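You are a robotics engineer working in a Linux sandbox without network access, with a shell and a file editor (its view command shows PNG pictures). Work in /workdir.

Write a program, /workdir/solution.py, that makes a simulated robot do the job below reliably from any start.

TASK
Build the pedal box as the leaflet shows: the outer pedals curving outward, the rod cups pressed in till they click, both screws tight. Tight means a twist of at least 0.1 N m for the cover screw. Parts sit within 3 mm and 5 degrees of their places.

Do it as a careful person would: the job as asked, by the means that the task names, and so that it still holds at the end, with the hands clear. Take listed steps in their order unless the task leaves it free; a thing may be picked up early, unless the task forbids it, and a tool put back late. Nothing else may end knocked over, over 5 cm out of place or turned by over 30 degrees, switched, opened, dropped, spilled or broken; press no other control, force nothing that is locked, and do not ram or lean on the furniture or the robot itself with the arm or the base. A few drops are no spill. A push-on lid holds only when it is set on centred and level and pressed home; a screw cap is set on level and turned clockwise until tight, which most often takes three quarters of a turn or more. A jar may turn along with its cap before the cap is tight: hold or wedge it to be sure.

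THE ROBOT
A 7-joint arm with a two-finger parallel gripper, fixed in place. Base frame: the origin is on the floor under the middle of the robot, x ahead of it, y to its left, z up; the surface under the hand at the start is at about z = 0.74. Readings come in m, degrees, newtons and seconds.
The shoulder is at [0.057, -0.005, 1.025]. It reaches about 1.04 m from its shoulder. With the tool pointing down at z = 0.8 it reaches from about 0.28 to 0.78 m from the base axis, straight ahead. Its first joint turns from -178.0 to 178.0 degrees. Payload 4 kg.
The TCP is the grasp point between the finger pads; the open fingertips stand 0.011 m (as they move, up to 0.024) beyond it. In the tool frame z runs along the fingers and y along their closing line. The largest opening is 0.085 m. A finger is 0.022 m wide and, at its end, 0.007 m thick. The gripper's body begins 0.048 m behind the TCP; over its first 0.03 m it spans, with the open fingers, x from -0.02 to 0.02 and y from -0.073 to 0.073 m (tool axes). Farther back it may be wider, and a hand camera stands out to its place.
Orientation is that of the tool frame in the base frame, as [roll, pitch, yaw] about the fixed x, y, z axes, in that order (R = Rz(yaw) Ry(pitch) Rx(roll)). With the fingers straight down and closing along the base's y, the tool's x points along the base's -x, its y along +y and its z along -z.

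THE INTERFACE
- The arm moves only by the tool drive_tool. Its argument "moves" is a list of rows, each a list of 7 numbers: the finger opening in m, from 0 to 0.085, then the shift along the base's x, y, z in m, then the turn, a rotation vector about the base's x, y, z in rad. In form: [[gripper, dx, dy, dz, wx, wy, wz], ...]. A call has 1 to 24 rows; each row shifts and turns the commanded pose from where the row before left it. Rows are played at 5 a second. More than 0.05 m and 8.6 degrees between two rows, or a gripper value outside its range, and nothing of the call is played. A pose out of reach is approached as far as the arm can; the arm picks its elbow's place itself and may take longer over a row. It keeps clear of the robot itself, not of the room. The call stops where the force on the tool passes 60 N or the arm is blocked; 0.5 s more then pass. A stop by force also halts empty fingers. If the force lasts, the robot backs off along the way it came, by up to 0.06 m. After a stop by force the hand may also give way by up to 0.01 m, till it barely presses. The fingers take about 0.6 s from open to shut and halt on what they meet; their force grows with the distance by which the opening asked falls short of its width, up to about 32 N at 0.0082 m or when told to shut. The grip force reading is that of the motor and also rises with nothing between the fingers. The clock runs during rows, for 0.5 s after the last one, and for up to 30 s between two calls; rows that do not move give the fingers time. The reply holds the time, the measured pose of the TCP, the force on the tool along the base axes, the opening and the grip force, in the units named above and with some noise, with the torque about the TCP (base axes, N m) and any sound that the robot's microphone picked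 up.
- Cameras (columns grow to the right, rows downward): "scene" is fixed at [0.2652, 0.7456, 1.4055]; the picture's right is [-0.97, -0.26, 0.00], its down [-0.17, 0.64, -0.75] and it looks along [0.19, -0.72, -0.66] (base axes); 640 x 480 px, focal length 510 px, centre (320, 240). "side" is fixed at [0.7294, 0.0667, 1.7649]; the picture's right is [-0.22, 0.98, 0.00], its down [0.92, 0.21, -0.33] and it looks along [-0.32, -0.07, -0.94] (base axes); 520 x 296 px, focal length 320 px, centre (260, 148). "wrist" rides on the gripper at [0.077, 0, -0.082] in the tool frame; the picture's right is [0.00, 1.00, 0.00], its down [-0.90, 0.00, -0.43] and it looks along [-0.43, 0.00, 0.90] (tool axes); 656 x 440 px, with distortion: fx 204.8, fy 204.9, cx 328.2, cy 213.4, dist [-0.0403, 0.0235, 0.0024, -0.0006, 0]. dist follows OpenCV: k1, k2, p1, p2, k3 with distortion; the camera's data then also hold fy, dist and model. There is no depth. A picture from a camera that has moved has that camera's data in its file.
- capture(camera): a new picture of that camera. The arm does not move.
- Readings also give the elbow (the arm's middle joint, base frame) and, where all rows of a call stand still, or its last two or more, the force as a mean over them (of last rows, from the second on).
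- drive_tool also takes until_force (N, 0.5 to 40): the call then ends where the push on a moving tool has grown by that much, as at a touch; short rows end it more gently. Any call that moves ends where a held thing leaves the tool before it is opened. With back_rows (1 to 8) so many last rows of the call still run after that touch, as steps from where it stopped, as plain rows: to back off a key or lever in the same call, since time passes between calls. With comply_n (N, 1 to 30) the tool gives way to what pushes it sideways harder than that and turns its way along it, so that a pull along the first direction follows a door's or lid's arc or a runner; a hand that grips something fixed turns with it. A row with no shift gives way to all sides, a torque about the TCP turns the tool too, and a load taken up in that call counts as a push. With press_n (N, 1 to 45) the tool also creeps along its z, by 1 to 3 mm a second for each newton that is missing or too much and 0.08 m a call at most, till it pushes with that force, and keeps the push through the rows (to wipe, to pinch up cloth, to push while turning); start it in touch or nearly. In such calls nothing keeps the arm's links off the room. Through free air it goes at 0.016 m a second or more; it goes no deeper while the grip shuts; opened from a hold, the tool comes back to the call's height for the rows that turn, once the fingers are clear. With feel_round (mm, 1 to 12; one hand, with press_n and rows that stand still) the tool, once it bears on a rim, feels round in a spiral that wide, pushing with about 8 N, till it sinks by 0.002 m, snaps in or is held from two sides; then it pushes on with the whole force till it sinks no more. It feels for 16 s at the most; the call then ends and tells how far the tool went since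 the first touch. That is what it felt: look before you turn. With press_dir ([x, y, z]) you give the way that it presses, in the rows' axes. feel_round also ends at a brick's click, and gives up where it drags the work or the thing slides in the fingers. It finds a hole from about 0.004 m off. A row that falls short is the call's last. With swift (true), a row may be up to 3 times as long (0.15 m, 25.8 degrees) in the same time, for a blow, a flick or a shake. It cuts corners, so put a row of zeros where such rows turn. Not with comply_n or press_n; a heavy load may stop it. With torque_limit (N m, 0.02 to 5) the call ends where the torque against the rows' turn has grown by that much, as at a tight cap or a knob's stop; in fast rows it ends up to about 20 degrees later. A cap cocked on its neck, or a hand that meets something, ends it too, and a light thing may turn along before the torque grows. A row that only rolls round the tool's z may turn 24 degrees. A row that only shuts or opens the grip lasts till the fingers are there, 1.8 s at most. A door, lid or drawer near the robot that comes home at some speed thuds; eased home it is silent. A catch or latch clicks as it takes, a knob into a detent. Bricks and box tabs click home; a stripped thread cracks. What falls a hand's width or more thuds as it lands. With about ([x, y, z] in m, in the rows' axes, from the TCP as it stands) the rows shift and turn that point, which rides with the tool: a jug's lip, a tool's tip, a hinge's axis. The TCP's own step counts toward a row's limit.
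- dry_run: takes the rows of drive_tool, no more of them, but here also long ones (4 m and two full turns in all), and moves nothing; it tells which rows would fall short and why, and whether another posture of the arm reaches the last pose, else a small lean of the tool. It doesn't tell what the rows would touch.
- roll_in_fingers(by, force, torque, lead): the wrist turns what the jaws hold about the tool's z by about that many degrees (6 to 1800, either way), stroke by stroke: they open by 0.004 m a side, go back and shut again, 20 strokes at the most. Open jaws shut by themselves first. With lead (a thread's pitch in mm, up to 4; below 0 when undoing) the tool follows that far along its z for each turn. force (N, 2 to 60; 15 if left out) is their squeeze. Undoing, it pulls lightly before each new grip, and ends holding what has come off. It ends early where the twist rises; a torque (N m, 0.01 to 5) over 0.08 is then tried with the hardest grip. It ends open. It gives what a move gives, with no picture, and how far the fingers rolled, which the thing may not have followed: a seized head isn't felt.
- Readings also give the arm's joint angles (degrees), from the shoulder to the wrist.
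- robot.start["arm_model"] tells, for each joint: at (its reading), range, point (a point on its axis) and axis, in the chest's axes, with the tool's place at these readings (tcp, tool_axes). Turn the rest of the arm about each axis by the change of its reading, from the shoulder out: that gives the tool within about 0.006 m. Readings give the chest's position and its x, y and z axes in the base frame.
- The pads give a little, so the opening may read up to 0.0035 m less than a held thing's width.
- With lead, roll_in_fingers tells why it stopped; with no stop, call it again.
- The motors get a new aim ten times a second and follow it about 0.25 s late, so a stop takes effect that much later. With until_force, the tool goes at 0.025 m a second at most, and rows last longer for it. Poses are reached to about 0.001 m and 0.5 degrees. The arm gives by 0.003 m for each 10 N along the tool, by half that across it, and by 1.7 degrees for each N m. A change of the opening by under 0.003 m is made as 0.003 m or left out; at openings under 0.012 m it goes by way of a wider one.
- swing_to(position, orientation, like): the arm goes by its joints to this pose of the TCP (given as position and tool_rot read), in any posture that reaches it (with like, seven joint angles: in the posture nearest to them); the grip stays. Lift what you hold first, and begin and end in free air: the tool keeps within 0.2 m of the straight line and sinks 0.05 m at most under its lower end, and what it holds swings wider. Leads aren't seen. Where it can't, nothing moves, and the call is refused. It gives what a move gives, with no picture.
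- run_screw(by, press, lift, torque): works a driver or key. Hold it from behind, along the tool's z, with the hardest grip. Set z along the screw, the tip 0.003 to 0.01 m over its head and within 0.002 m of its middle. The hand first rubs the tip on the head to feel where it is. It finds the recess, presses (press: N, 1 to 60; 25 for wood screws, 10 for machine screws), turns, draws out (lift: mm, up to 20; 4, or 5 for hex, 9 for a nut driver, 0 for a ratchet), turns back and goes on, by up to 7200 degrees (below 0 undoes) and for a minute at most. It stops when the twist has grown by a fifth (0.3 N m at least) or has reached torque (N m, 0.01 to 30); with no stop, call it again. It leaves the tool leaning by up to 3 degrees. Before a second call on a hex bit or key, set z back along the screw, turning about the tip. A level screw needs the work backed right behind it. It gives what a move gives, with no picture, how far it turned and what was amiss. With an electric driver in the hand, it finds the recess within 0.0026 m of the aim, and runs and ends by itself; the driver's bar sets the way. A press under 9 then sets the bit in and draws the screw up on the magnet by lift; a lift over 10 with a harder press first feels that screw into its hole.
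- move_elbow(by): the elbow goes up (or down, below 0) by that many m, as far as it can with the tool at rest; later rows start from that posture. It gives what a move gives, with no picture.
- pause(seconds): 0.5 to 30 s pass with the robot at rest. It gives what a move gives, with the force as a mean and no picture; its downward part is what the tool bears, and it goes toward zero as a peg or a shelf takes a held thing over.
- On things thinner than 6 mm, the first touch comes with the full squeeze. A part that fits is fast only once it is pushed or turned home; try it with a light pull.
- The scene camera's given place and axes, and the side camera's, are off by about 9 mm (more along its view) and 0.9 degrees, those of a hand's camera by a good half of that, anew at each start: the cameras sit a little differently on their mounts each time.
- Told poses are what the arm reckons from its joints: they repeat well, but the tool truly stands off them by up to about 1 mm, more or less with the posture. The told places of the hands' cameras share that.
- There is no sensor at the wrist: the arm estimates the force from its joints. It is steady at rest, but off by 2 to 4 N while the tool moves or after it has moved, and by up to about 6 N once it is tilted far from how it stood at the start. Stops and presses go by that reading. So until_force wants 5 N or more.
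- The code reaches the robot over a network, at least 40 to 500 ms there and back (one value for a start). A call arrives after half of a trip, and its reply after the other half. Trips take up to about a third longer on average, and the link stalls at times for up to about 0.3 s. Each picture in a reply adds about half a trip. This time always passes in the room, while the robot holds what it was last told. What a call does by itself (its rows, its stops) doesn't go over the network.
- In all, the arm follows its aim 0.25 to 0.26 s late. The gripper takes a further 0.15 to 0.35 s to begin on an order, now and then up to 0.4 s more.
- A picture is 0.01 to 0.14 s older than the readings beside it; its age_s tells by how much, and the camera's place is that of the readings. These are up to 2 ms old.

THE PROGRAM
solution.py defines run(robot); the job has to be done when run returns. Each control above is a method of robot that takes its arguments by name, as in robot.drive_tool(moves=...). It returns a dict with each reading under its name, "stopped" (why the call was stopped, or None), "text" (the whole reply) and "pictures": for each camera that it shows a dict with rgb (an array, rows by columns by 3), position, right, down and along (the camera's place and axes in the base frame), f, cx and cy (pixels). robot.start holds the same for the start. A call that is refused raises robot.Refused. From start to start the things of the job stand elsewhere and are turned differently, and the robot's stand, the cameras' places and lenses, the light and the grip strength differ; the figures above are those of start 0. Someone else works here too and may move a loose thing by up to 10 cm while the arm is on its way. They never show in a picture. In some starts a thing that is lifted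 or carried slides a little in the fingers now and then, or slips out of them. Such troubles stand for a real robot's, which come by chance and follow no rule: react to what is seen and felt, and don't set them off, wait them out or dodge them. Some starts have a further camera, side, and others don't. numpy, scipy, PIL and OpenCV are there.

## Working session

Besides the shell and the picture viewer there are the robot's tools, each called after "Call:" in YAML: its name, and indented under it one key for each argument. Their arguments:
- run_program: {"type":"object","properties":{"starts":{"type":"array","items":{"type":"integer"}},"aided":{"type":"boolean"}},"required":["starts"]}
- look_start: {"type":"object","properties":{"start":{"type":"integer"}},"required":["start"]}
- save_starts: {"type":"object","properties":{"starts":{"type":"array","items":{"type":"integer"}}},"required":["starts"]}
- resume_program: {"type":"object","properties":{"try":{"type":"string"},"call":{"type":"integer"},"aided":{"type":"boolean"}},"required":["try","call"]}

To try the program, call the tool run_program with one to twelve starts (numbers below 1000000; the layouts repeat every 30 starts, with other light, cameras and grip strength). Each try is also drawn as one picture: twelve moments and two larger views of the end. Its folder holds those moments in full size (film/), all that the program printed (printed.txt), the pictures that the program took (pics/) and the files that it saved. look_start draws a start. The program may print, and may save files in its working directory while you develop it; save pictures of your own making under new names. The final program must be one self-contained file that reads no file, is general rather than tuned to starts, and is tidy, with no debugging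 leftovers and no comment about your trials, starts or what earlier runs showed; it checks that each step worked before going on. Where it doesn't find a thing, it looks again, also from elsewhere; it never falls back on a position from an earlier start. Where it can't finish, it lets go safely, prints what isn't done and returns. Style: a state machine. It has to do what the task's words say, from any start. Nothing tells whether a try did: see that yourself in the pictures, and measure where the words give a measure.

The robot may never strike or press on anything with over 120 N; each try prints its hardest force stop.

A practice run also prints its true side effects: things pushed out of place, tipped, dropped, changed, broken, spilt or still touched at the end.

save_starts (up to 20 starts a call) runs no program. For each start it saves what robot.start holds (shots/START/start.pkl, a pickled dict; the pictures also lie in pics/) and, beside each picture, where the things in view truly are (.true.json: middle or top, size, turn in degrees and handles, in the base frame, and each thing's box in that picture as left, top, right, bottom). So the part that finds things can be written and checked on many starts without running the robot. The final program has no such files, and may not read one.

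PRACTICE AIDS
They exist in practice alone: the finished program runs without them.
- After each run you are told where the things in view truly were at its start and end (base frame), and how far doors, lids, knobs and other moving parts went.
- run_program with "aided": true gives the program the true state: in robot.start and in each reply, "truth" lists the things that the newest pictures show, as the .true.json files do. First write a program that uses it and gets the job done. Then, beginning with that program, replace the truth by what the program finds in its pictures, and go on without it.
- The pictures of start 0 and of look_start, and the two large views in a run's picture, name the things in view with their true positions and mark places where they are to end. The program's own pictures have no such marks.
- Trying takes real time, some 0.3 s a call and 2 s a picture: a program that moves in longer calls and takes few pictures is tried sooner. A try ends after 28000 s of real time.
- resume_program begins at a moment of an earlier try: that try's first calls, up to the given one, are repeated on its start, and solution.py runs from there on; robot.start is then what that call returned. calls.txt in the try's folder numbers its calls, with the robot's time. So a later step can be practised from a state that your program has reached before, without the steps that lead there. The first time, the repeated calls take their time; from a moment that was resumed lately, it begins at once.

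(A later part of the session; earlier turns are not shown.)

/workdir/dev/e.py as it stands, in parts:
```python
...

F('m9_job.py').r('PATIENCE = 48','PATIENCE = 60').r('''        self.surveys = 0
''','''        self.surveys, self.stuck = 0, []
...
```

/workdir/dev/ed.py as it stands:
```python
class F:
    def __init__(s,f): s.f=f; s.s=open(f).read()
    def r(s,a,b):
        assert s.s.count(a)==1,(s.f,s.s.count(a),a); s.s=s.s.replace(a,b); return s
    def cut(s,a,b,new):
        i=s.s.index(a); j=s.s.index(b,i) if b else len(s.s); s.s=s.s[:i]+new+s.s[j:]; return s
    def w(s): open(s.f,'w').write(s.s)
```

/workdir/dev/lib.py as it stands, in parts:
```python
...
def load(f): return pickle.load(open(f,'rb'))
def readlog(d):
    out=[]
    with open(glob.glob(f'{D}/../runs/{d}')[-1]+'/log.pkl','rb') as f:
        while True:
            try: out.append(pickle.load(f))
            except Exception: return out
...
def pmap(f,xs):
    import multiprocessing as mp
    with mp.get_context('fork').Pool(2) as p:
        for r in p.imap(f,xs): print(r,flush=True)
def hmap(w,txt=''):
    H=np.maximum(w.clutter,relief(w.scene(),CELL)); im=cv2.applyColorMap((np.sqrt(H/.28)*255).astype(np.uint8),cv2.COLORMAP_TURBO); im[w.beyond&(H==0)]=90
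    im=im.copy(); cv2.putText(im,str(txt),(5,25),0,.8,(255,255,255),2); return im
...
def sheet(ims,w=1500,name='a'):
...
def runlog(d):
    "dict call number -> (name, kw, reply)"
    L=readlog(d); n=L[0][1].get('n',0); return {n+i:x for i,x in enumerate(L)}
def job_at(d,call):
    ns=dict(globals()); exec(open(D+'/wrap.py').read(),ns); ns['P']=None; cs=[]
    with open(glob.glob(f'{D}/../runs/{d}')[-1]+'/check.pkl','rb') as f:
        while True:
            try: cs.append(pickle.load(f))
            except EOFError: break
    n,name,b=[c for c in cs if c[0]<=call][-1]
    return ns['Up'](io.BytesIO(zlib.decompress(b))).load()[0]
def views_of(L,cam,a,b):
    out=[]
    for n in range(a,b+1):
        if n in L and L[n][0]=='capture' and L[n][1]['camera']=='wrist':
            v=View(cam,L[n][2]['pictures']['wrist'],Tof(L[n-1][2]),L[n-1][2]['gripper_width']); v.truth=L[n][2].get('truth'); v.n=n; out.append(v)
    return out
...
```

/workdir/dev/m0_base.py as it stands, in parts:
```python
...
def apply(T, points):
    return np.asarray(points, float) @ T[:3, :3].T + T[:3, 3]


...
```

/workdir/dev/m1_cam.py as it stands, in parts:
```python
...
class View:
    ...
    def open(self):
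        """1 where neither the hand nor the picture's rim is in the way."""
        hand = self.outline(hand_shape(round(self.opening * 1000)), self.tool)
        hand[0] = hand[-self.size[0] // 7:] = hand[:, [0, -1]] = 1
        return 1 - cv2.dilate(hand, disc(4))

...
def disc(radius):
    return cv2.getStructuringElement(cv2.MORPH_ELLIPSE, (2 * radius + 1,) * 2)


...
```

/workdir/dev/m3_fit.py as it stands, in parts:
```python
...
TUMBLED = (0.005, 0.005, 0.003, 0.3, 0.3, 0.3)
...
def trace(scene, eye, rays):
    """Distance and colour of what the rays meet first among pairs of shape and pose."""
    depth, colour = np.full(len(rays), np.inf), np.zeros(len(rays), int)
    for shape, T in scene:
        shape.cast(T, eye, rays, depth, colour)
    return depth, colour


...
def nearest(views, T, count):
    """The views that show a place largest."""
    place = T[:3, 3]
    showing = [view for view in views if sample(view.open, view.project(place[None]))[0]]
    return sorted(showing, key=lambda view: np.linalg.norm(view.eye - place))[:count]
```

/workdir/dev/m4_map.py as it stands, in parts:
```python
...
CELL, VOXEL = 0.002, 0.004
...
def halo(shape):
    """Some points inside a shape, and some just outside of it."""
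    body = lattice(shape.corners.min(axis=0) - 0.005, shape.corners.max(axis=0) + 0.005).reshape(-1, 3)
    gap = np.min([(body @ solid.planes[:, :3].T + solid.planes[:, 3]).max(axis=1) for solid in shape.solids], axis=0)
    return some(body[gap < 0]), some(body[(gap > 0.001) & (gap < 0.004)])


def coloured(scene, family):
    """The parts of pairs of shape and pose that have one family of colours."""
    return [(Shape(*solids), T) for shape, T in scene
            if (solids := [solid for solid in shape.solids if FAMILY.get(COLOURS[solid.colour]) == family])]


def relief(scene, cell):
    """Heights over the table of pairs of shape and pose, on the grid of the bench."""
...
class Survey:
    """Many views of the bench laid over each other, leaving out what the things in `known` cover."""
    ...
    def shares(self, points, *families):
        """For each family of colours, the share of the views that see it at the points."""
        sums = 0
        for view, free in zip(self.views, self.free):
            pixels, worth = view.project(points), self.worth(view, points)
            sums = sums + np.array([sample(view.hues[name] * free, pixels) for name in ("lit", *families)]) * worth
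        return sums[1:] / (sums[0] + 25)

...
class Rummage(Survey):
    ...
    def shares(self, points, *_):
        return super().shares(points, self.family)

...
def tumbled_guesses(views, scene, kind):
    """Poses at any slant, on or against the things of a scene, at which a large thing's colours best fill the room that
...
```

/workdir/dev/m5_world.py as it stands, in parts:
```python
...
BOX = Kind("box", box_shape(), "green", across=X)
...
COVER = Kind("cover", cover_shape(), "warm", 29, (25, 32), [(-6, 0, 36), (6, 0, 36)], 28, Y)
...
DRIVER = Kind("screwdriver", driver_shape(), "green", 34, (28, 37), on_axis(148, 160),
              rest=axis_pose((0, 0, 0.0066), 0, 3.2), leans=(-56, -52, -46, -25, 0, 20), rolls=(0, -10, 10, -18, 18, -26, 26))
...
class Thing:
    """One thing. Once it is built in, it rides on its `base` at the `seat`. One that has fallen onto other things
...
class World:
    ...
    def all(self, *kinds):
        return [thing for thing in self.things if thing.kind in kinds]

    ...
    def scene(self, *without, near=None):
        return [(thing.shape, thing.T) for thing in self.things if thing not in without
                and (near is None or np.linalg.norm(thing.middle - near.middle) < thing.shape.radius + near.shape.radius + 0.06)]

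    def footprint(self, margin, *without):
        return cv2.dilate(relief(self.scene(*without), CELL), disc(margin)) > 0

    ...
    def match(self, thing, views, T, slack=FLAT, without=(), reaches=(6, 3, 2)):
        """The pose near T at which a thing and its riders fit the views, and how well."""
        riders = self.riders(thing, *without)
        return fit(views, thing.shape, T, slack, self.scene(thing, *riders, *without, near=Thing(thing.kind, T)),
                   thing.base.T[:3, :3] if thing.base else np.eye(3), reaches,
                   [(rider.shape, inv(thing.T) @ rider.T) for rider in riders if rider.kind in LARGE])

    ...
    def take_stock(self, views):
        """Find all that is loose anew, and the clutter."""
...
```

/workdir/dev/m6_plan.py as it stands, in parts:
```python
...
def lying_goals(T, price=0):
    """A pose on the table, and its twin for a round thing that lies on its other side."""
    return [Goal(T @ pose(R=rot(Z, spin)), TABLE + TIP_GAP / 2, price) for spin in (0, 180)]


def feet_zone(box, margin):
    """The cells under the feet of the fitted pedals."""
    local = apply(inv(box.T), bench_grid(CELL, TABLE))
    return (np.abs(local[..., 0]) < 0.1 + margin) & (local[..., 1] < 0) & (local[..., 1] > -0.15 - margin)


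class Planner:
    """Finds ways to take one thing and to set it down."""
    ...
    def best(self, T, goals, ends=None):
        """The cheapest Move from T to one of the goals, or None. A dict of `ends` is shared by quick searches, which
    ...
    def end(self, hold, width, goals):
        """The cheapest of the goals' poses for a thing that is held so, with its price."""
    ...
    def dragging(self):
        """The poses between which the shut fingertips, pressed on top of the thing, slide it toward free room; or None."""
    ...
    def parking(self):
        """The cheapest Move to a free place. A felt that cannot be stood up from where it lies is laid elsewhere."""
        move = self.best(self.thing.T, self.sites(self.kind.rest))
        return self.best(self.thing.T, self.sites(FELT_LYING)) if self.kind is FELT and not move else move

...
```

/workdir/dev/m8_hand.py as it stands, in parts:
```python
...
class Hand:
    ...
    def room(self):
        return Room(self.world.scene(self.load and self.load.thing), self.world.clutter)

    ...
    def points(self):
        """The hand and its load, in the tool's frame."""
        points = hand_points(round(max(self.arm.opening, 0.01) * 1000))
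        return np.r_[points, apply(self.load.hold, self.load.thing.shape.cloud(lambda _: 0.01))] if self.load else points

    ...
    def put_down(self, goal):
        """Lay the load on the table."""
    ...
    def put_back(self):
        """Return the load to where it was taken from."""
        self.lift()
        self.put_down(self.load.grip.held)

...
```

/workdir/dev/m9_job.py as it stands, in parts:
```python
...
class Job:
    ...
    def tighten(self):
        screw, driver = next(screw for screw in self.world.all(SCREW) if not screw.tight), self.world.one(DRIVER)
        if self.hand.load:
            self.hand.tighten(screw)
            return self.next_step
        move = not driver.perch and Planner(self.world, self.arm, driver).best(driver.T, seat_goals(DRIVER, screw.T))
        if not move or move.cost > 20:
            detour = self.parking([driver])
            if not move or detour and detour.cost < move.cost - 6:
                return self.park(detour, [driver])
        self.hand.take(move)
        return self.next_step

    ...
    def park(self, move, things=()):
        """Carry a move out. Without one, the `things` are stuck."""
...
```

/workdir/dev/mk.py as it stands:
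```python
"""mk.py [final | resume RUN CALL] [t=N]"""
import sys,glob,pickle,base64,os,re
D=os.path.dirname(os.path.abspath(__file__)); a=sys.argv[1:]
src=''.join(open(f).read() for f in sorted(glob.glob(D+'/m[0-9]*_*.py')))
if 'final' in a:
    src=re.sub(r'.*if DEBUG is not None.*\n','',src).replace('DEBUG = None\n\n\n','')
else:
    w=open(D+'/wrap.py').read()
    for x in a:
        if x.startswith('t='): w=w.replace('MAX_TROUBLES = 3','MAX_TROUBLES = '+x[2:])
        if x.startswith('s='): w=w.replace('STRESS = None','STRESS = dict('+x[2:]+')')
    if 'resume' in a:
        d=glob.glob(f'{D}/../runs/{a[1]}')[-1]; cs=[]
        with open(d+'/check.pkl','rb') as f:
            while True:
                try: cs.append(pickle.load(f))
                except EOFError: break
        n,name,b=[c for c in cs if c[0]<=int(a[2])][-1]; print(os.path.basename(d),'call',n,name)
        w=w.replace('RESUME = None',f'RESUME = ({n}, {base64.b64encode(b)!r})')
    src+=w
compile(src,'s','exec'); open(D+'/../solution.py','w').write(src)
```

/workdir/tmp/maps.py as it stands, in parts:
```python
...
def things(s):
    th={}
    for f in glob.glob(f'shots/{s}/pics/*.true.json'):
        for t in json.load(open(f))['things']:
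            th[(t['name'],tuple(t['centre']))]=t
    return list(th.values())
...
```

```bash
cd /workdir/dev; python - <<'E'
from ed import F
F('m4_map.py').r('''    near = ndimage.distance_transform_edt(relief(scene, VOXEL) == 0) * VOXEL < 0.18
''','').r('''            fields[family], halos[family] = np.zeros(room.shape[:3]), [apply(rest, points[:60]) for points in halo(part)]
            fields[family][near] = Survey(views, coloured(scene, family)).shares(room[near], family)[0].clip(0, 1) ** 3
''','''            halos[family] = [apply(rest, points[:60]) for points in halo(part)]
            fields[family] = Survey(views, coloured(scene, family)).shares(room, family)[0].clip(0, 1) ** 3
''').r('''on or against the things of a scene, at which''','''on or against other things, at which''').r('0.012 + 0.8 * np.minimum(behind, 0.14)','0.012 + 1.15 * np.minimum(behind, 0.14)').w()
F('m6_plan.py').r('''        taken = world.footprint(0, self.thing) | (world.clutter > 0) | world.beyond | feet_zone(world.one(BOX), 0.01 * small)
''','''        beyond = ndimage.binary_erosion(world.beyond, disc(OVERHANG), border_value=1) if kind is COVER else world.beyond
        taken = world.footprint(0, self.thing) | (world.clutter > 0) | beyond | feet_zone(world.one(BOX), 0.01 * small)
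''').r('''OVER_BOX = pose''','''OVERHANG = 15
OVER_BOX = pose''').w()
E
cat > v.py <<'E'
from lib import *
def one(a):
    R,n0,n=a; L=runlog(R)
    j=job_at(R,n0); w=j.world; V=views_of(L,j.arm.camera,n-62,n)[-17:]; t0=time.time()
    for d in w.all(DRIVER): w.things.remove(d)
    out=[]
    for T in tumbled_guesses(V,w.scene(),DRIVER):
        T2,s=w.match(Thing(DRIVER,T),nearest(V,T,8),T,TUMBLED,reaches=(8,5,3,2)); out.append((round(s or 0,2),np.round(apply(T2,(0,0,.102)),3).tolist(),round(float(T2[2,2]),2),len(out)))
    return f'{n} {time.time()-t0:.0f}s {sorted(out)[::-1][:3]}'
pmap(one,[('034_start137',1182,n) for n in [1182,1242,1303,1364,1426,1485]]+[('035_start142',1193,n) for n in (1132,1193,1254,1314)])
E
python v.py
```

```text
1182 11s [(0.72, [0.43, 0.196, 0.806], 0.65, 6), (0.71, [0.43, 0.196, 0.806], 0.65, 4), (0.7, [0.43, 0.196, 0.806], 0.65, 8)]
1242 11s [(0.68, [0.43, 0.195, 0.807], 0.64, 8), (0.57, [0.431, 0.195, 0.808], 0.64, 5), (0.22, [0.435, 0.199, 0.82], -0.83, 0)]
1303 11s [(0.68, [0.43, 0.195, 0.807], 0.65, 8), (0.67, [0.43, 0.195, 0.807], 0.64, 6), (0.21, [0.437, 0.271, 0.865], -0.66, 9)]
1364 11s [(0.77, [0.43, 0.196, 0.806], 0.65, 0), (0.76, [0.43, 0.196, 0.806], 0.65, 8), (0.76, [0.43, 0.196, 0.806], 0.65, 6)]
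1426 10s [(0.7, [0.43, 0.195, 0.806], 0.65, 8), (0.17, [0.438, 0.199, 0.821], -0.78, 4), (0.17, [0.437, 0.201, 0.822], -0.86, 0)]
1485 11s [(0.73, [0.43, 0.195, 0.806], 0.65, 4), (0.61, [0.43, 0.196, 0.808], 0.64, 1), (0.6, [0.43, 0.196, 0.808], 0.65, 9)]
1132 9s [(0.79, [0.653, 0.423, 0.759], 0.16, 8), (0.78, [0.653, 0.423, 0.759], 0.16, 10), (0.78, [0.653, 0.423, 0.759], 0.16, 6)]
1193 10s [(0.78, [0.653, 0.423, 0.759], 0.17, 6), (0.78, [0.653, 0.423, 0.759], 0.17, 4), (0.78, [0.653, 0.423, 0.759], 0.16, 10)]
1254 9s [(0.77, [0.653, 0.423, 0.759], 0.17, 8), (0.77, [0.653, 0.423, 0.759], 0.17, 2), (0.76, [0.653, 0.423, 0.759], 0.17, 10)]
1314 9s [(0.78, [0.653, 0.423, 0.759], 0.16, 6), (0.78, [0.653, 0.423, 0.759], 0.16, 0), (0.77, [0.653, 0.423, 0.759], 0.16, 10)]
```

```bash
cd /workdir/dev; sed -i 's/    for _ in range(6):\n        if anchor/XX/' m4_map.py; python - <<'E'
from ed import F
F('m4_map.py').r('''    for _ in range(6):
        if anchor''','''    for _ in range(10):
        if anchor''').w()
E
cat > v.py <<'E'
from lib import *
ims=[]
for R,n0,n in (('035_start142',1193,1132),('035_start142',1193,1193),('034_start137',1182,1242)):
    L=runlog(R); j=job_at(R,n0); w=j.world; w.take_stock(views_of(L,j.arm.camera,n-62,n)[-17:]); d=w.one(DRIVER)
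    p=Planner(w,j.arm,d); m=p.parking(); print(d.perch, m and (m.taking,m.cost,m.grasp[:3,3]), p.dragging())
    ims.append(hmap(w,n))
sheet(ims,1700)
E
python v.py
```

```text
0.0022581409608447567 (np.float64(4.22429047956157), np.float64(9.120329569280354), array([0.6532, 0.4646, 0.7848])) None
0.002048307446344544 (np.float64(4.225155506182051), np.float64(9.119542621287067), array([0.6534, 0.4646, 0.7851])) None
0.00037464825519073486 (np.float64(0.4416828371992939), np.float64(5.110613067930927), array([0.4346, 0.2278, 0.8548])) (array([[ 0.866 ,  0.5   ,  0.    ,  0.4356],
       [ 0.5   , -0.866 ,  0.    ,  0.2346],
       [ 0.    ,  0.    , -1.    ,  0.8935],
       [ 0.    ,  0.    ,  0.    ,  1.    ]]), array([[ 0.866 ,  0.5   ,  0.    ,  0.3973],
       [ 0.5   , -0.866 ,  0.    ,  0.2025],
       [ 0.    ,  0.    , -1.    ,  0.8935],
       [ 0.    ,  0.    ,  0.    ,  1.    ]]))
```

```bash
cd /workdir/dev
python mk.py resume '035_start142' 1073 t=6
```

```text
035_start142 call 1073 survey
```

Call:
resume_program:
  try: "035_start142"
  call: 1073
  aided: true

```text
start 142: the program ran to its end; ended at 2407 s after 286 calls; force stops 0; side effects: none; picture: runs/036_start142/film.png
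truly, at the start (base frame, m): pedal box middle [0.635, 0.08, 0.772], turned -90.0 degrees; felt buffer middle [0.852, -0.114, 0.749], turned -77.0 degrees; soft pedal middle [0.596, 0.399, 0.748], turned -98.0 degrees; felt buffer middle [0.62, -0.301, 0.749], turned 149.0 degrees; sostenuto pedal middle [0.591, 0.252, 0.747], turned -90.0 degrees; felt buffer middle [0.845, -0.186, 0.749], turned 63.0 degrees; sustain pedal middle [0.565, 0.338, 0.748], turned -98.0 degrees; pedal box cover middle [0.659, -0.154, 0.768], turned -3.0 degrees; rod cup middle [0.723, 0.139, 0.749], turned -5.0 degrees; rod cup middle [0.686, 0.353, 0.75], turned -54.0 degrees; rod cup middle [0.601, 0.368, 0.749], turned 1.0 degrees; cover screw middle [0.479, -0.1, 0.744], turned -174.0 degrees; cover screw middle [0.47, 0.12, 0.744], turned 167.0 degrees
truly, at the end (base frame, m): pedal box middle [0.635, 0.08, 0.772], turned -90.0 degrees; felt buffer middle [0.59, 0.011, 0.759], turned -27.0 degrees; soft pedal middle [0.584, 0.155, 0.775], turned -89.0 degrees; felt buffer middle [0.59, 0.15, 0.759], turned -46.0 degrees; sostenuto pedal middle [0.584, 0.08, 0.775], turned -90.0 degrees; felt buffer middle [0.59, 0.08, 0.759], turned 67.0 degrees; sustain pedal middle [0.584, 0.004, 0.775], turned -90.0 degrees; pedal box cover middle [0.615, 0.08, 0.824], turned 90.0 degrees; rod cup middle [0.691, 0.009, 0.786], turned -125.0 degrees; rod cup middle [0.691, 0.151, 0.786], turned -80.0 degrees; rod cup middle [0.691, 0.08, 0.786], turned 172.0 degrees; cover screw middle [0.615, 0.196, 0.803], turned -96.0 degrees; cross screwdriver middle [0.773, 0.313, 0.752], turned 86.0 degrees; leaflet middle [0.945, 0.181, 0.873], turned -101.0 degrees; parts block middle [0.758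, 0.08, 0.751], turned -90.0 degrees; hammer head middle [0.708, 0.539, 0.778], turned 180.0 degrees
return_driver: the arm was stopped on its way (the held thing left the tool; the commanded pose is now the measured one)
The pedal box is built.
```

```bash
cd /workdir/dev; cut -c1-130 ../runs/036_start142/trace.txt; grep -h "screwdriver" ../runs/035_start142/trace.txt | head -2; python - <<'E'
from lib import *
L=readlog('035_start142')
print([t for n,k,r in L[:60] if n=='capture' for t in r['truth'] if 'driver' in t['name']][0])
L=readlog('036_start142')
print([t for n,k,r in L if n=='capture' for t in r['truth'] if 'driver' in t['name']][-1])
E
python mk.py t=22 s=pedal=2,screwdriver=2,cover=2
```

```text
[1073 0s] == survey
[1132 2030s] stock missing [] cpu 19
[1132 2030s] TAKE screwdriver at [0.653, 0.423, 0.759] (90,20,0) c4/5
[1147 2074s]   confirm True moved[-0.5, -0.0, 0.5] up0.16 err[2, 1, -2] tilt65
[1157 2091s]   load 0.73 d[-0.3, 0.1, 0.1] r[-0.0, -0.5, -0.1] err[2, 1, -2] tilt65
[1157 2091s]   took (90,20,0) w33.6 c4
[1157 2091s]  down at [0.624, 0.312, 0.747]
[1163 2100s]   load 0.73 d[-0.3, -0.2, -0.1] r[-0.0, 0.0, -0.3] err[0, 3, -2] tilt65
[1167 2107s]   lower 1.1 (150,14,-1) F[-0.8, -1.5, 4.3]
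[1169 2111s] TAKE screwdriver at [0.536, 0.363, 0.752] (150,-56,0) c0/3
[1182 2129s]   confirm True moved[1.8, 0.2, 0.0] up0.06 
[1192 2145s]   load 0.86 d[-0.2, 0.0, 0.2] r[0.0, -1.2, -0.0] err[0, 3, -3] tilt65
[1192 2145s]   took (150,-56,0) w33.6 c0
[1201 2160s]   load 0.55 d[0.2, 0.0, 0.3] r[0.0, -1.3, -0.0] err[0, 4, 0] tilt87
[1201 2160s]   box 0.73 moved[-0.1, -0.2] err[-1, 0, 0] tilt0
[1204 2163s]   tip d[2.3, -2.8, -2.0]
[1209 2172s]   lower -0.2 (130,29,0) F[-0.8, -0.2, 0.7]
[1209 2172s]   tip d[0.1, -0.1, 0.2]
[1211 2173s]   head 0.63 d[-0.8, 1.0, -0.0] err[-2, 1, 0] tilt0
[1216 2179s]   lower -0.6 (130,30,0) F[0.3, -1.5, 3.3]
[1218 2187s]    stop: stopped in row 24: the torque grew by the amount asked; the commanded pose is now the measured one
[1218 2187s]   twist True 70 dz-1.0 M0.18 F[0.6, -1.3, 0.5]
[1221 2192s]    stop: stopped in row 4: the torque grew by the amount asked; the commanded pose is now the measured one
[1221 2192s]   twist True 7 dz-0.1 M0.28 F[1.1, -0.3, -0.7]
[1223 2196s]   twist False 14 dz-0.2 M0.8 F[0.2, -1.6, 10.1]
[1228 2202s]   TIGHT [-60.0, 10.0] -> [-96.0, 10.0]
[1229 2203s]  down at [0.626, 0.312, 0.747]
[1235 2214s]   load 0.75 d[-1.0, 0.2, -1.9] r[-0.4, 2.9, 0.2] err[1, 3, -4] tilt65
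[1239 2221s]   lower -0.6 (150,-54,0) F[-1.5, 0.4, 4.8]
[1241 2225s] TAKE screwdriver at [0.538, 0.363, 0.752] (150,-46,0) c0/2
[1250 2235s]   confirm True moved[-0.6, -0.0, 0.0] up0.06 
[1259 2250s]   load 0.68 d[-0.3, 0.2, 0.1] r[-0.3, -0.5, 0.2] err[1, 4, -3] tilt66
[1259 2250s]   took (150,-46,0) w33.6 c4
[1259 2250s]  down at [0.77, 0.415, 0.747]
[1260 2253s]    heard: thud
[1260 2253s]    stop: the held thing left the tool; the commanded pose is now the measured one
[1260 2253s] TROUBLE the arm was stopped on its way (the held thing left the tool; the commanded pose is now the measured one)
[1260 2253s] == recover
[1261 2254s] == survey
[1322 2341s] stock missing [] cpu 33
[1322 2341s] TAKE screwdriver at [0.476, 0.294, 0.752] (311,-25,0) c3/2
[1338 2374s]   confirm True moved[0.4, 0.9, 0.0] up0.06 err[-3, -2, 0] tilt101
[1347 2388s]   load 0.72 d[-0.4, -0.0, -0.2] r[0.2, -0.1, -0.4] err[-2, -3, -1] tilt99
[1347 2388s]   took (311,-25,0) w29.6 c2
[1347 2388s]  down at [0.77, 0.415, 0.747]
[1353 2396s]   load 0.71 d[-0.1, -0.1, 0.1] r[0.1, -0.1, -0.3] err[-4, 0, -1] tilt100
[1357 2403s]   lower -0.4 (269,-25,0) F[0.1, -2.3, 1.4]
[1359 2407s] END cpu 35
[968 1779s] TAKE screwdriver at [0.768, 0.312, 0.752] (270,-52,0) c1/4
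[1132 2029s] stock missing ['screwdriver'] cpu 144
{'name': 'cross screwdriver', 'centre': [0.769, 0.314, 0.755], 'size': [0.204, 0.034, 0.031], 'yaw': 90.0, 'tilt': 0, 'foot_top_z': [0.74, 0.771], 'handles': [[0.77, 0.257, 0.755]]}
{'name': 'cross screwdriver', 'centre': [0.773, 0.313, 0.829], 'size': [0.204, 0.034, 0.031], 'yaw': 86.0, 'tilt': 100, 'foot_top_z': [0.804, 0.854], 'handles': [[0.769, 0.257, 0.832]]}
```

```bash
cd /workdir/dev; python - <<'E'
from ed import F
F('m9_job.py').r('''        if self.hand.load:
            self.hand.put_back()
            return self.next_step
        driver = self.world.one(DRIVER)
        return self.park(Planner(self.world, self.arm, driver).best(driver.T, lying_goals(self.world.homes[DRIVER])), [driver])
''','''        driver, load = self.world.one(DRIVER), self.hand.load
        planner, goals = Planner(self.world, self.arm, driver), lying_goals(self.world.homes[DRIVER])
        if not load:
            return self.park(planner.best(driver.T, goals), [driver])
        _, goal = planner.end(load.hold, DRIVER.width, goals)
        self.hand.put_down(load.grip.held if goal is None else goal)
        return self.next_step
''').w()
E
python mk.py t=22 s=pedal=2,screwdriver=2,cover=2
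```

```text
(no output)
```

Call:
run_program:
  starts: [146,147,148,149,150,151]
  aided: true

```text
start 146: the program ran to its end; ended at 6288 s after 3797 calls; force stops 0; side effects: none; picture: runs/037_start146/film.png
truly, at the start (base frame, m): pedal box middle [0.588, 0.13, 0.772], turned 89.0 degrees; felt buffer middle [0.564, -0.199, 0.749], turned 81.0 degrees; soft pedal middle [0.496, 0.463, 0.748], turned -97.0 degrees; felt buffer middle [0.889, -0.074, 0.749], turned -41.0 degrees; sostenuto pedal middle [0.541, 0.302, 0.747], turned -90.0 degrees; felt buffer middle [0.779, 0.065, 0.749], turned -156.0 degrees; sustain pedal middle [0.519, 0.361, 0.748], turned -90.0 degrees; pedal box cover middle [0.547, -0.112, 0.768], turned -1.0 degrees; rod cup middle [0.475, 0.206, 0.749], turned 12.0 degrees; rod cup middle [0.721, -0.036, 0.749], turned 71.0 degrees; rod cup middle [0.439, 0.166, 0.749], turned 20.0 degrees; cover screw middle [0.478, 0.091, 0.744], turned 155.0 degrees; cover screw middle [0.522, -0.021, 0.744], turned 139.0 degrees
truly, at the end (base frame, m): pedal box middle [0.588, 0.13, 0.772], turned 89.0 degrees; felt buffer middle [0.632, 0.059, 0.759], turned 22.0 degrees; soft pedal middle [0.638, 0.053, 0.775], turned 88.0 degrees; felt buffer middle [0.634, 0.199, 0.759], turned -85.0 degrees; sostenuto pedal middle [0.639, 0.129, 0.775], turned 88.0 degrees; felt buffer middle [0.633, 0.129, 0.759], turned -21.0 degrees; sustain pedal middle [0.641, 0.194, 0.774], turned -92.0 degrees; pedal box cover middle [0.547, -0.112, 0.768], turned -1.0 degrees; rod cup middle [0.532, 0.132, 0.786], turned 110.0 degrees; rod cup middle [0.531, 0.062, 0.786], turned 107.0 degrees; rod cup middle [0.435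, 0.17, 0.749], turned -170.0 degrees; cover screw middle [0.478, 0.091, 0.744], turned 155.0 degrees; cover screw middle [0.522, -0.021, 0.744], turned 139.0 degrees; parts block middle [0.708, 0.13, 0.751], turned -90.0 degrees; cross screwdriver middle [0.769, 0.34, 0.755], turned 86.0 degrees; leaflet middle [0.927, 0.19, 0.873], turned -89.0 degrees
fit_pedal: the soft pedal has slipped out of the fingers
fit_pedal: the sustain pedal has slipped out of the fingers
fit_pedal: the fingers did not close on the sustain pedal
fit_pedal: not seen: sustain pedal
fit_cup: the rod cup does not go into its seat
fit_cup: the rod cup does not go into its seat
fit_cup: the rod cup does not go into its seat
fit_cup: the rod cup does not go into its seat
fit_cup: the rod cup does not go into its seat
fit_cup: the rod cup does not go into its seat
fit_cup: the rod cup does not go into its seat
fit_cup: the rod cup does not go into its seat
fit_cup: the rod cup does not go into its seat
fit_cup: the rod cup does not go into its seat
fit_cup: the rod cup does not go into its seat
fit_cup: the rod cup does not go into its seat
fit_cup: the rod cup does not go into its seat
fit_cup: the rod cup does not go into its seat
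Not done: 1 rod cups to press in, 1 cover to put on, 2 screws to set in

start 147: the program ran to its end; ended at 3821 s after 2406 calls; force stops 0; side effects: none; picture: runs/037_start147/film.png
truly, at the start (base frame, m): pedal box middle [0.46, 0.221, 0.772], turned -39.0 degrees; felt buffer middle [0.715, 0.054, 0.749], turned 116.0 degrees; soft pedal middle [0.482, 0.555, 0.748], turned -83.0 degrees; felt buffer middle [0.767, 0.015, 0.749], turned -174.0 degrees; sostenuto pedal middle [0.491, 0.402, 0.747], turned -90.0 degrees; felt buffer middle [0.829, -0.014, 0.749], turned 145.0 degrees; sustain pedal middle [0.469, 0.461, 0.748], turned -90.0 degrees; pedal box cover middle [0.514, -0.019, 0.768], turned 2.0 degrees; rod cup middle [0.521, 0.547, 0.763], turned -171.0 degrees; rod cup middle [0.682, 0.106, 0.749], turned 93.0 degrees; rod cup middle [0.646, 0.079, 0.749], turned -62.0 degrees; cover screw middle [0.741, 0.399, 0.744], turned 5.0 degrees; cover screw middle [0.533, -0.152, 0.744], turned -149.0 degrees; parts block middle [0.658, 0.23, 0.751], turned -90.0 degrees; cross screwdriver middle [0.66, 0.48, 0.755], turned 90.0 degrees
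truly, at the end (base frame, m): pedal box middle [0.46, 0.221, 0.772], turned -39.0 degrees; felt buffer middle [0.432, 0.186, 0.759], turned 169.0 degrees; soft pedal middle [0.369, 0.228, 0.776], turned -39.0 degrees; felt buffer middle [0.377, 0.23, 0.759], turned 13.0 degrees; sostenuto pedal middle [0.428, 0.181, 0.775], turned -38.0 degrees; felt buffer middle [0.486, 0.143, 0.759], turned 136.0 degrees; sustain pedal middle [0.487, 0.135, 0.775], turned -39.0 degrees; pedal box cover middle [0.465, 0.379, 0.788], turned 143.0 degrees; rod cup middle [0.44, 0.308, 0.786], turned 88.0 degrees; rod cup middle [0.494, 0.265, 0.786], turned 101.0 degrees; rod cup middle [0.549, 0.221, 0.786], turned 90.0 degrees; cover screw middle [0.741, 0.399, 0.744], turned 5.0 degrees; cover screw middle [0.533, -0.153, 0.744], turned -90.0 degrees; parts block middle [0.658, 0.23, 0.751], turned -90.0 degrees; red plug middle [0.47, -0.223, 0.747], turned 0.0 degrees; yellow plug middle [0.509, -0.229, 0.747], turned 0.0 degrees
fit_pedal: the sustain pedal has slipped out of the fingers
fit_pedal: the middle pedal has slipped out of the fingers
fit_pedal: not seen: middle pedal
fit_pedal: not seen: middle pedal
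fit_cover: the cover has slipped out of the fingers
fit_cover: the fingers did not close on the cover
fit_cover: the fingers did not close on the cover
fit_cover: the fingers did not close on the cover
fit_cover: the hand was stopped short of its aim (stopped in row 9: the force on the tool changed by as much as was asked; the commanded pose now lies on the row's line, as far along as the tool got)
fit_cover: the fingers did not close on the cover
fit_cover: the fingers did not close on the cover
fit_cover: the fingers did not close on the cover
fit_cover: the fingers did not close on the cover
fit_cover: the fingers did not close on the cover
fit_cover: the fingers did not close on the cover
fit_cover: the hand was stopped short of its aim (stopped in row 9: the force on the tool changed by as much as was asked; the commanded pose now lies on the row's line, as far along as the tool got)
fit_cover: the hand was stopped short of its aim (stopped in row 9: the force on the tool changed by as much as was asked; the commanded pose now lies on the row's line, as far along as the tool got)
fit_cover: the fingers did not close on the cover
fit_cover: the fingers did not close on the cover
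Not done: 1 cover to put on, 2 screws to set in

start 148: the program ran to its end; ended at 1184 s after 736 calls; force stops 0; side effects: none; picture: runs/037_start148/film.png
truly, at the start (base frame, m): pedal box middle [0.611, 0.141, 0.772], turned -90.0 degrees; felt buffer middle [0.504, -0.212, 0.749], turned -2.0 degrees; soft pedal middle [0.591, 0.441, 0.748], turned -92.0 degrees; felt buffer middle [0.504, 0.002, 0.749], turned 126.0 degrees; sostenuto pedal middle [0.49, 0.195, 0.747], turned -2.0 degrees; felt buffer middle [0.824, 0.052, 0.749], turned 35.0 degrees; sustain pedal middle [0.569, 0.361, 0.748], turned -90.0 degrees; pedal box cover middle [0.603, -0.096, 0.768], turned -1.0 degrees; rod cup middle [0.556, 0.445, 0.763], turned 14.0 degrees; rod cup middle [0.53, 0.334, 0.749], turned -113.0 degrees; rod cup middle [0.818, -0.092, 0.749], turned 42.0 degrees; cover screw middle [0.82, 0.012, 0.744], turned 29.0 degrees; cover screw middle [0.709, 0.296, 0.744], turned -107.0 degrees
truly, at the end (base frame, m): pedal box middle [0.611, 0.141, 0.772], turned -90.0 degrees; felt buffer middle [0.567, 0.14, 0.759], turned 118.0 degrees; soft pedal middle [0.591, 0.437, 0.748], turned -91.0 degrees; felt buffer middle [0.566, 0.21, 0.759], turned -159.0 degrees; sostenuto pedal middle [0.668, 0.214, 0.788], turned -86.0 degrees; felt buffer middle [0.567, 0.07, 0.759], turned 17.0 degrees; sustain pedal middle [0.561, 0.065, 0.775], turned -90.0 degrees; pedal box cover middle [0.603, -0.096, 0.768], turned -1.0 degrees; rod cup middle [0.461, 0.521, 0.749], turned 70.0 degrees; rod cup middle [0.53, 0.334, 0.749], turned -113.0 degrees; rod cup middle [0.818, -0.092, 0.749], turned 42.0 degrees; cover screw middle [0.82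, 0.012, 0.744], turned 29.0 degrees; cover screw middle [0.71, 0.295, 0.744], turned -47.0 degrees; hammer head middle [0.576, 0.589, 0.778], turned -180.0 degrees; hammer head middle [0.62, 0.589, 0.778], turned -180.0 degrees; hammer head middle [0.664, 0.589, 0.778], turned 180.0 degrees
fit_felt: the fingers did not close on the felt
fit_pedal: the middle pedal has slipped out of the fingers
fit_pedal: the middle pedal has slipped out of the fingers
fit_pedal: the hand was stopped short of its aim (stopped in row 4: the force on the tool changed by as much as was asked; the commanded pose now lies on the row's line, as far along as the tool got)
Traceback (most recent call last):
  File "solution.py", line 2268, in run
    if not RESUME: return Job(P).run()
                          ~~~~~~~~~~^^
  File "solution.py", line 1961, in run
    state = state()
  File "solution.py", line 2041, in fit_pedal
    return self.supply([(pedal, box, PEDAL_SEATS[PEDALS.index(pedal.kind)]) for pedal in pedals])
           ~~~~~~~~~~~^^^^^^^^^^^^^^^^^^^^^^^^^^^^^^^^^^^^^^^^^^^^^^^^^^^^^^^^^^^^^^^^^^^^^^^^^^^
  File "solution.py", line 2097, in supply
    self.build_in(move, base, seat)
    ~~~~~~~~~~~~~^^^^^^^^^^^^^^^^^^
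  File "solution.py", line 2127, in build_in
    if self.hand.take(move):
       ~~~~~~~~~~~~~~^^^^^^
  File "solution.py", line 2200, in new
    r = old(s, *a, **k); f(s, r, b, *a, **k); return r
  File "solution.py", line 1716, in take
    self.study_load(self.look(), JUST_TAKEN)
    ~~~~~~~~~~~~~~~^^^^^^^^^^^^^^^^^^^^^^^^^
  File "solution.py", line 2199, in new
    b = before(s, *a, **k) if before else None
        ~~~~~~^^^^^^^^^^^^
  File "solution.py", line 2223, in <lambda>
    f'r{np.degrees(turn_between(b, s.load.hold)).round(1).tolist()} {err(s.load.thing)}'), lambda s, *a: s.load.hold)
                                                                                                         ^^^^^^^^^^^
AttributeError: 'NoneType' object has no attribute 'hold'

start 149: the program ran to its end; ended at 4200 s after 2443 calls; force stops 0; side effects: pd pedal1 on the floor; picture: runs/037_start149/film.png
truly, at the start (base frame, m): pedal box middle [0.469, 0.066, 0.772], turned 98.0 degrees; felt buffer middle [0.609, 0.074, 0.749], turned -102.0 degrees; soft pedal middle [0.443, 0.402, 0.748], turned -87.0 degrees; felt buffer middle [0.728, 0.083, 0.749], turned 143.0 degrees; sostenuto pedal middle [0.482, 0.25, 0.747], turned -91.0 degrees; felt buffer middle [0.731, 0.007, 0.749], turned 44.0 degrees; sustain pedal middle [0.469, 0.311, 0.748], turned -90.0 degrees; pedal box cover middle [0.547, -0.152, 0.768], turned -1.0 degrees; rod cup middle [0.415, 0.339, 0.749], turned 110.0 degrees; rod cup middle [0.504, 0.318, 0.763], turned 35.0 degrees; rod cup middle [0.565, -0.238, 0.749], turned 55.0 degrees; cover screw middle [0.612, 0.016, 0.744], turned -82.0 degrees; cover screw middle [0.51, -0.262, 0.744], turned -96.0 degrees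; parts block middle [0.658, 0.08, 0.751], turned -90.0 degrees; black plug middle [0.392, -0.361, 0.747], turned 0.0 degrees; red plug middle [0.47, -0.373, 0.747], turned 0.0 degrees
truly, at the end (base frame, m): pedal box middle [0.469, 0.066, 0.772], turned 98.0 degrees; felt buffer middle [0.504, 0.141, 0.759], turned -66.0 degrees; soft pedal middle [0.319, 0.074, 0.032], turned 76.0 degrees; felt buffer middle [0.514, 0.072, 0.759], turned -163.0 degrees; sostenuto pedal middle [0.52, 0.072, 0.775], turned 98.0 degrees; felt buffer middle [0.524, 0.003, 0.759], turned 67.0 degrees; sustain pedal middle [0.51, 0.147, 0.775], turned 98.0 degrees; pedal box cover middle [0.547, -0.152, 0.768], turned -1.0 degrees; rod cup middle [0.415, 0.339, 0.749], turned 110.0 degrees; rod cup middle [0.365, 0.465, 0.749], turned -110.0 degrees; rod cup middle [0.565, -0.238, 0.749], turned 55.0 degrees; cover screw middle [0.358, -0.206, 0.744], turned -162.0 degrees; cover screw middle [0.51, -0.262, 0.744], turned -96.0 degrees; parts block middle [0.658, 0.08, 0.751], turned -90.0 degrees; cross screwdriver middle [0.649, 0.324, 0.755], turned 93.0 degrees; leaflet middle [0.865, 0.156, 0.873], turned -92.0 degrees
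fit_pedal: the soft pedal has slipped out of the fingers
fit_pedal: the soft pedal has slipped out of the fingers
fit_pedal: not seen: soft pedal
fit_pedal: not seen: soft pedal
fit_pedal: not seen: soft pedal
fit_pedal: not seen: soft pedal
fit_pedal: not seen: soft pedal
fit_pedal: not seen: soft pedal
fit_pedal: not seen: soft pedal
fit_pedal: not seen: soft pedal
fit_pedal: not seen: soft pedal
fit_pedal: not seen: soft pedal
fit_pedal: not seen: soft pedal
fit_pedal: not seen: soft pedal
fit_pedal: not seen: soft pedal
fit_pedal: not seen: soft pedal
fit_pedal: not seen: soft pedal
Not done: 1 pedals to fit, 3 rod cups to press in, 1 cover to put on, 2 screws to set in

start 150: the program ran to its end; ended at 4219 s after 2484 calls; force stops 0; side effects: none; picture: runs/037_start150/film.png
truly, at the start (base frame, m): pedal box middle [0.407, -0.022, 0.772], turned 10.0 degrees; felt buffer middle [0.68, 0.134, 0.749], turned 57.0 degrees; soft pedal middle [0.409, 0.36, 0.748], turned -96.0 degrees; felt buffer middle [0.451, -0.312, 0.749], turned 162.0 degrees; sostenuto pedal middle [0.444, 0.162, 0.747], turned -104.0 degrees; felt buffer middle [0.759, -0.179, 0.749], turned -19.0 degrees; sustain pedal middle [0.419, 0.261, 0.748], turned -90.0 degrees; pedal box cover middle [0.431, -0.194, 0.768], turned -3.0 degrees; rod cup middle [0.654, -0.164, 0.749], turned 139.0 degrees; rod cup middle [0.466, 0.126, 0.749], turned 89.0 degrees; rod cup middle [0.604, -0.224, 0.749], turned 102.0 degrees; cover screw middle [0.605, -0.098, 0.744], turned -63.0 degrees; hammer head middle [0.382, 0.489, 0.778], turned -180.0 degrees; hammer head middle [0.426, 0.489, 0.778], turned -180.0 degrees; hammer head middle [0.47, 0.489, 0.778],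 turned -180.0 degrees; hammer head middle [0.514, 0.489, 0.778], turned 180.0 degrees
truly, at the end (base frame, m): pedal box middle [0.407, -0.023, 0.772], turned 10.0 degrees; felt buffer middle [0.346, -0.078, 0.759], turned -68.0 degrees; soft pedal middle [0.343, -0.092, 0.781], turned 12.0 degrees; felt buffer middle [0.414, -0.067, 0.759], turned 174.0 degrees; sostenuto pedal middle [0.415, -0.073, 0.775], turned 10.0 degrees; felt buffer middle [0.484, -0.055, 0.759], turned 14.0 degrees; sustain pedal middle [0.489, -0.06, 0.775], turned 10.0 degrees; pedal box cover middle [0.431, -0.264, 0.768], turned 10.0 degrees; rod cup middle [0.654, -0.164, 0.749], turned 139.0 degrees; rod cup middle [0.466, 0.126, 0.749], turned 89.0 degrees; rod cup middle [0.685, -0.219, 0.749], turned 4.0 degrees; cover screw middle [0.684, -0.268, 0.744], turned 22.0 degrees; cover screw middle [0.605, -0.098, 0.744], turned -63.0 degrees; parts block middle [0.608, 0.03, 0.751], turned -90.0 degrees; cross screwdriver middle [0.618, 0.26, 0.755], turned 85.0 degrees; leaflet middle [0.812, 0.073, 0.873], turned -91.0 degrees
fit_pedal: the sustain pedal has slipped out of the fingers
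fit_pedal: the soft pedal has slipped out of the fingers
fit_pedal: not seen: soft pedal
fit_pedal: not seen: soft pedal
fit_pedal: not seen: soft pedal
fit_pedal: not seen: soft pedal
fit_pedal: not seen: soft pedal
fit_pedal: not seen: soft pedal
fit_pedal: not seen: soft pedal
fit_pedal: not seen: soft pedal
fit_pedal: not seen: soft pedal
fit_pedal: not seen: soft pedal
fit_pedal: not seen: soft pedal
fit_pedal: not seen: soft pedal
fit_pedal: not seen: soft pedal
fit_pedal: not seen: soft pedal
fit_pedal: not seen: soft pedal
Not done: 1 pedals to fit, 3 rod cups to press in, 1 cover to put on, 2 screws to set in

start 151: the program ran to its end; ended at 5035 s after 2427 calls; force stops 0; side effects: none; picture: runs/037_start151/film.png
truly, at the start (base frame, m): pedal box middle [0.465, 0.126, 0.772], turned -88.0 degrees; felt buffer middle [0.599, 0.103, 0.749], turned 32.0 degrees; soft pedal middle [0.541, 0.426, 0.748], turned -90.0 degrees; felt buffer middle [0.726, -0.176, 0.749], turned -176.0 degrees; sostenuto pedal middle [0.541, 0.302, 0.747], turned -90.0 degrees; felt buffer middle [0.583, 0.223, 0.749], turned -160.0 degrees; sustain pedal middle [0.519, 0.361, 0.748], turned -90.0 degrees; pedal box cover middle [0.55, -0.079, 0.768], turned 1.0 degrees; rod cup middle [0.662, 0.029, 0.749], turned -53.0 degrees; rod cup middle [0.572, 0.488, 0.749], turned -149.0 degrees; rod cup middle [0.514, 0.31, 0.763], turned 159.0 degrees; cover screw middle [0.576, 0.171, 0.744], turned -170.0 degrees; cover screw middle [0.657, 0.078, 0.744], turned -41.0 degrees; black plug middle [0.442, -0.311, 0.747], turned 0.0 degrees; red plug middle [0.52, -0.323, 0.747], turned 0.0 degrees; white plug middle [0.402, -0.341, 0.747], turned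 0.0 degrees
truly, at the end (base frame, m): pedal box middle [0.464, 0.126, 0.772], turned -88.0 degrees; felt buffer middle [0.42, 0.125, 0.758], turned 77.0 degrees; soft pedal middle [0.406, 0.128, 0.794], turned -86.0 degrees; felt buffer middle [0.422, 0.055, 0.759], turned -101.0 degrees; sostenuto pedal middle [0.413, 0.124, 0.774], turned -88.0 degrees; felt buffer middle [0.418, 0.194, 0.759], turned -40.0 degrees; sustain pedal middle [0.416, 0.05, 0.775], turned -89.0 degrees; pedal box cover middle [0.55, -0.079, 0.768], turned 1.0 degrees; rod cup middle [0.662, 0.029, 0.749], turned -53.0 degrees; rod cup middle [0.572, 0.488, 0.749], turned -149.0 degrees; rod cup middle [0.615, 0.227, 0.749], turned 30.0 degrees; cover screw middle [0.576, 0.171, 0.744], turned -170.0 degrees; cover screw middle [0.657, 0.078, 0.744], turned -101.0 degrees; parts block middle [0.708, 0.13, 0.751], turned -90.0 degrees; leaflet middle [0.889, 0.068, 0.873], turned -79.0 degrees; cross screwdriver middle [0.712, 0.355, 0.755], turned 90.0 degrees
fit_pedal: the sustain pedal has slipped out of the fingers
fit_pedal: the soft pedal has slipped out of the fingers
fit_pedal: not seen: soft pedal
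fit_pedal: not seen: soft pedal
fit_pedal: not seen: soft pedal
fit_pedal: not seen: soft pedal
fit_pedal: not seen: soft pedal
fit_pedal: not seen: soft pedal
fit_pedal: not seen: soft pedal
fit_pedal: not seen: soft pedal
fit_pedal: not seen: soft pedal
fit_pedal: not seen: soft pedal
fit_pedal: not seen: soft pedal
fit_pedal: not seen: soft pedal
fit_pedal: not seen: soft pedal
fit_pedal: not seen: soft pedal
fit_pedal: not seen: soft pedal
Not done: 1 pedals to fit, 3 rod cups to press in, 1 cover to put on, 2 screws to set in
```

```bash
cd /workdir/dev
cat slips.py; cat > v.py <<'E'
from lib import *
import re
def one(d):
    tr=open(d+'/trace.txt').read().split('\n'); out=[]
    if not any('left the tool' in l or 'slipped' in l for l in tr): return ''
    L=runlog(os.path.basename(d)); kind=None; n0=None; dropped=False
    for l in tr:
        m=re.match(r'\[(\d+) (\d+)s\] (.*)',l)
        if not m: continue
        n,t,x=int(m[1]),int(m[2]),m[3]
        if x.startswith('TAKE'): kind=x[5:].split(' at')[0]; n0=n; dropped=False
        if x.startswith('DROP'): dropped=True
        if x.startswith('TROUBLE') and ('left the tool' in x or 'slipped' in x) and not dropped and n0 in L:
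            g=[k for k in range(n0,n+1) if L[k][0]=='drive_tool' and L[k][1]['moves'][0][0]==0 and not isinstance(L[k][2],str)][0]
            a,b=L[g][2],[L[k][2] for k in range(g,n+1) if not isinstance(L[k][2],str) and 'position' in L[k][2]][-1]
            out.append(f"{os.path.basename(d)[:3]}_{d.split('start')[1]} {kind:14s} dt {b['time']-a['time']:5.1f} dxy {1000*math.dist(a['position'][:2],b['position'][:2]):4.0f} dz {1000*(b['position'][2]-a['position'][2]):4.0f} {L[n][0]}")
    return '\n'.join(out)
ds=[d for d in sorted(glob.glob('../runs/0[23]*')) if os.path.exists(d+'/trace.txt') and os.path.basename(d)>='027']
print(len(ds))
import multiprocessing as mp
with mp.get_context('fork').Pool(2) as p: print('\n'.join(sorted((l for r in p.map(one,ds) if r for l in r.split('\n')),key=lambda l:l.split()[1])))
E
python v.py
```

```text
from lib import *
for d in sorted(glob.glob('../runs/0'+sys.argv[1]+'_start*')):
    d=os.path.basename(d); L=runlog(d); g=None; k=0
    for n in sorted(L):
        nm,kw,r=L[n]
        if isinstance(r,str) or nm in('capture','start'): continue
        p=np.array(r['position'])
        if nm=='drive_tool' and kw['moves'][0][0]>0: g=None
        if g: g[2]+=np.linalg.norm(p-g[3]); g[3]=p
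        if nm=='drive_tool' and kw['moves'][0][0]==0 and not g and r['gripper_width']>.003: g=[r['time'],p,0,p,r['gripper_width']]; k+=1
        if 'left the tool' in r['text'] and g: print(d,n,f'grip {k} w{g[4]*1000:.0f} t{r["time"]-g[0]:.0f} path{g[2]:.2f} away{np.linalg.norm((p-g[1])[:2]):.2f} up{p[2]-g[1][2]:.2f}',nm); g=None
62
029_9 cover          dt   1.5 dxy    0 dz   47 drive_tool
032_27 cover          dt   1.7 dxy    0 dz   56 drive_tool
032_27 cover          dt   5.1 dxy   74 dz   77 swing_to
035_145 cover          dt   1.5 dxy    0 dz   49 drive_tool
027_9 felt           dt   6.5 dxy   40 dz   72 swing_to
028_5 felt           dt   6.6 dxy  103 dz   76 swing_to
028_6 felt           dt   9.1 dxy   35 dz   78 swing_to
029_7 felt           dt   9.0 dxy  417 dz   76 swing_to
029_9 felt           dt   5.8 dxy   32 dz   73 swing_to
032_23 felt           dt  25.4 dxy  379 dz   20 drive_tool
034_132 felt           dt   5.7 dxy  157 dz   75 swing_to
034_133 felt           dt   1.8 dxy    0 dz   66 drive_tool
034_136 felt           dt   2.2 dxy    0 dz   74 drive_tool
034_136 felt           dt  17.7 dxy  291 dz   45 drive_tool
034_133 middle pedal   dt   2.1 dxy    0 dz   78 drive_tool
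034_139 middle pedal   dt   1.4 dxy    1 dz   46 drive_tool
035_145 middle pedal   dt   5.2 dxy   14 dz   76 swing_to
028_6 rod cup        dt   6.1 dxy   18 dz   75 swing_to
029_5 rod cup        dt  22.6 dxy  445 dz   67 drive_tool
029_7 rod cup        dt   7.0 dxy   83 dz  161 swing_to
034_137 rod cup        dt  21.2 dxy  334 dz   39 drive_tool
035_142 rod cup        dt   1.5 dxy    0 dz   48 drive_tool
035_145 rod cup        dt   2.1 dxy    0 dz   75 drive_tool
027_13 screw          dt   8.5 dxy  155 dz  131 swing_to
028_6 screw          dt  21.0 dxy  148 dz   99 swing_to
028_6 screw          dt   2.0 dxy    1 dz   68 drive_tool
029_5 screw          dt  19.2 dxy   13 dz   35 drive_tool
030_16 screw          dt   5.4 dxy   32 dz  166 swing_to
034_133 screw          dt   4.6 dxy   22 dz  162 swing_to
034_133 screw          dt   8.1 dxy  154 dz  128 swing_to
034_133 screw          dt   4.6 dxy   23 dz   84 swing_to
034_134 screw          dt   6.2 dxy   14 dz  140 swing_to
034_137 screw          dt   1.9 dxy    1 dz   76 drive_tool
034_137 screw          dt   5.1 dxy    1 dz   75 swing_to
027_13 screwdriver    dt  89.3 dxy   19 dz  207 swing_to
029_5 screwdriver    dt 132.1 dxy    6 dz  140 swing_to
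034_131 screwdriver    dt   2.0 dxy    1 dz   74 drive_tool
034_133 screwdriver    dt   8.6 dxy  124 dz  152 swing_to
034_137 screwdriver    dt  38.1 dxy  399 dz  215 swing_to
035_142 screwdriver    dt 133.0 dxy  156 dz  229 swing_to
036_142 screwdriver    dt   5.8 dxy   30 dz  287 swing_to
035_137 sustain pedal  dt   1.9 dxy    1 dz   62 drive_tool
```

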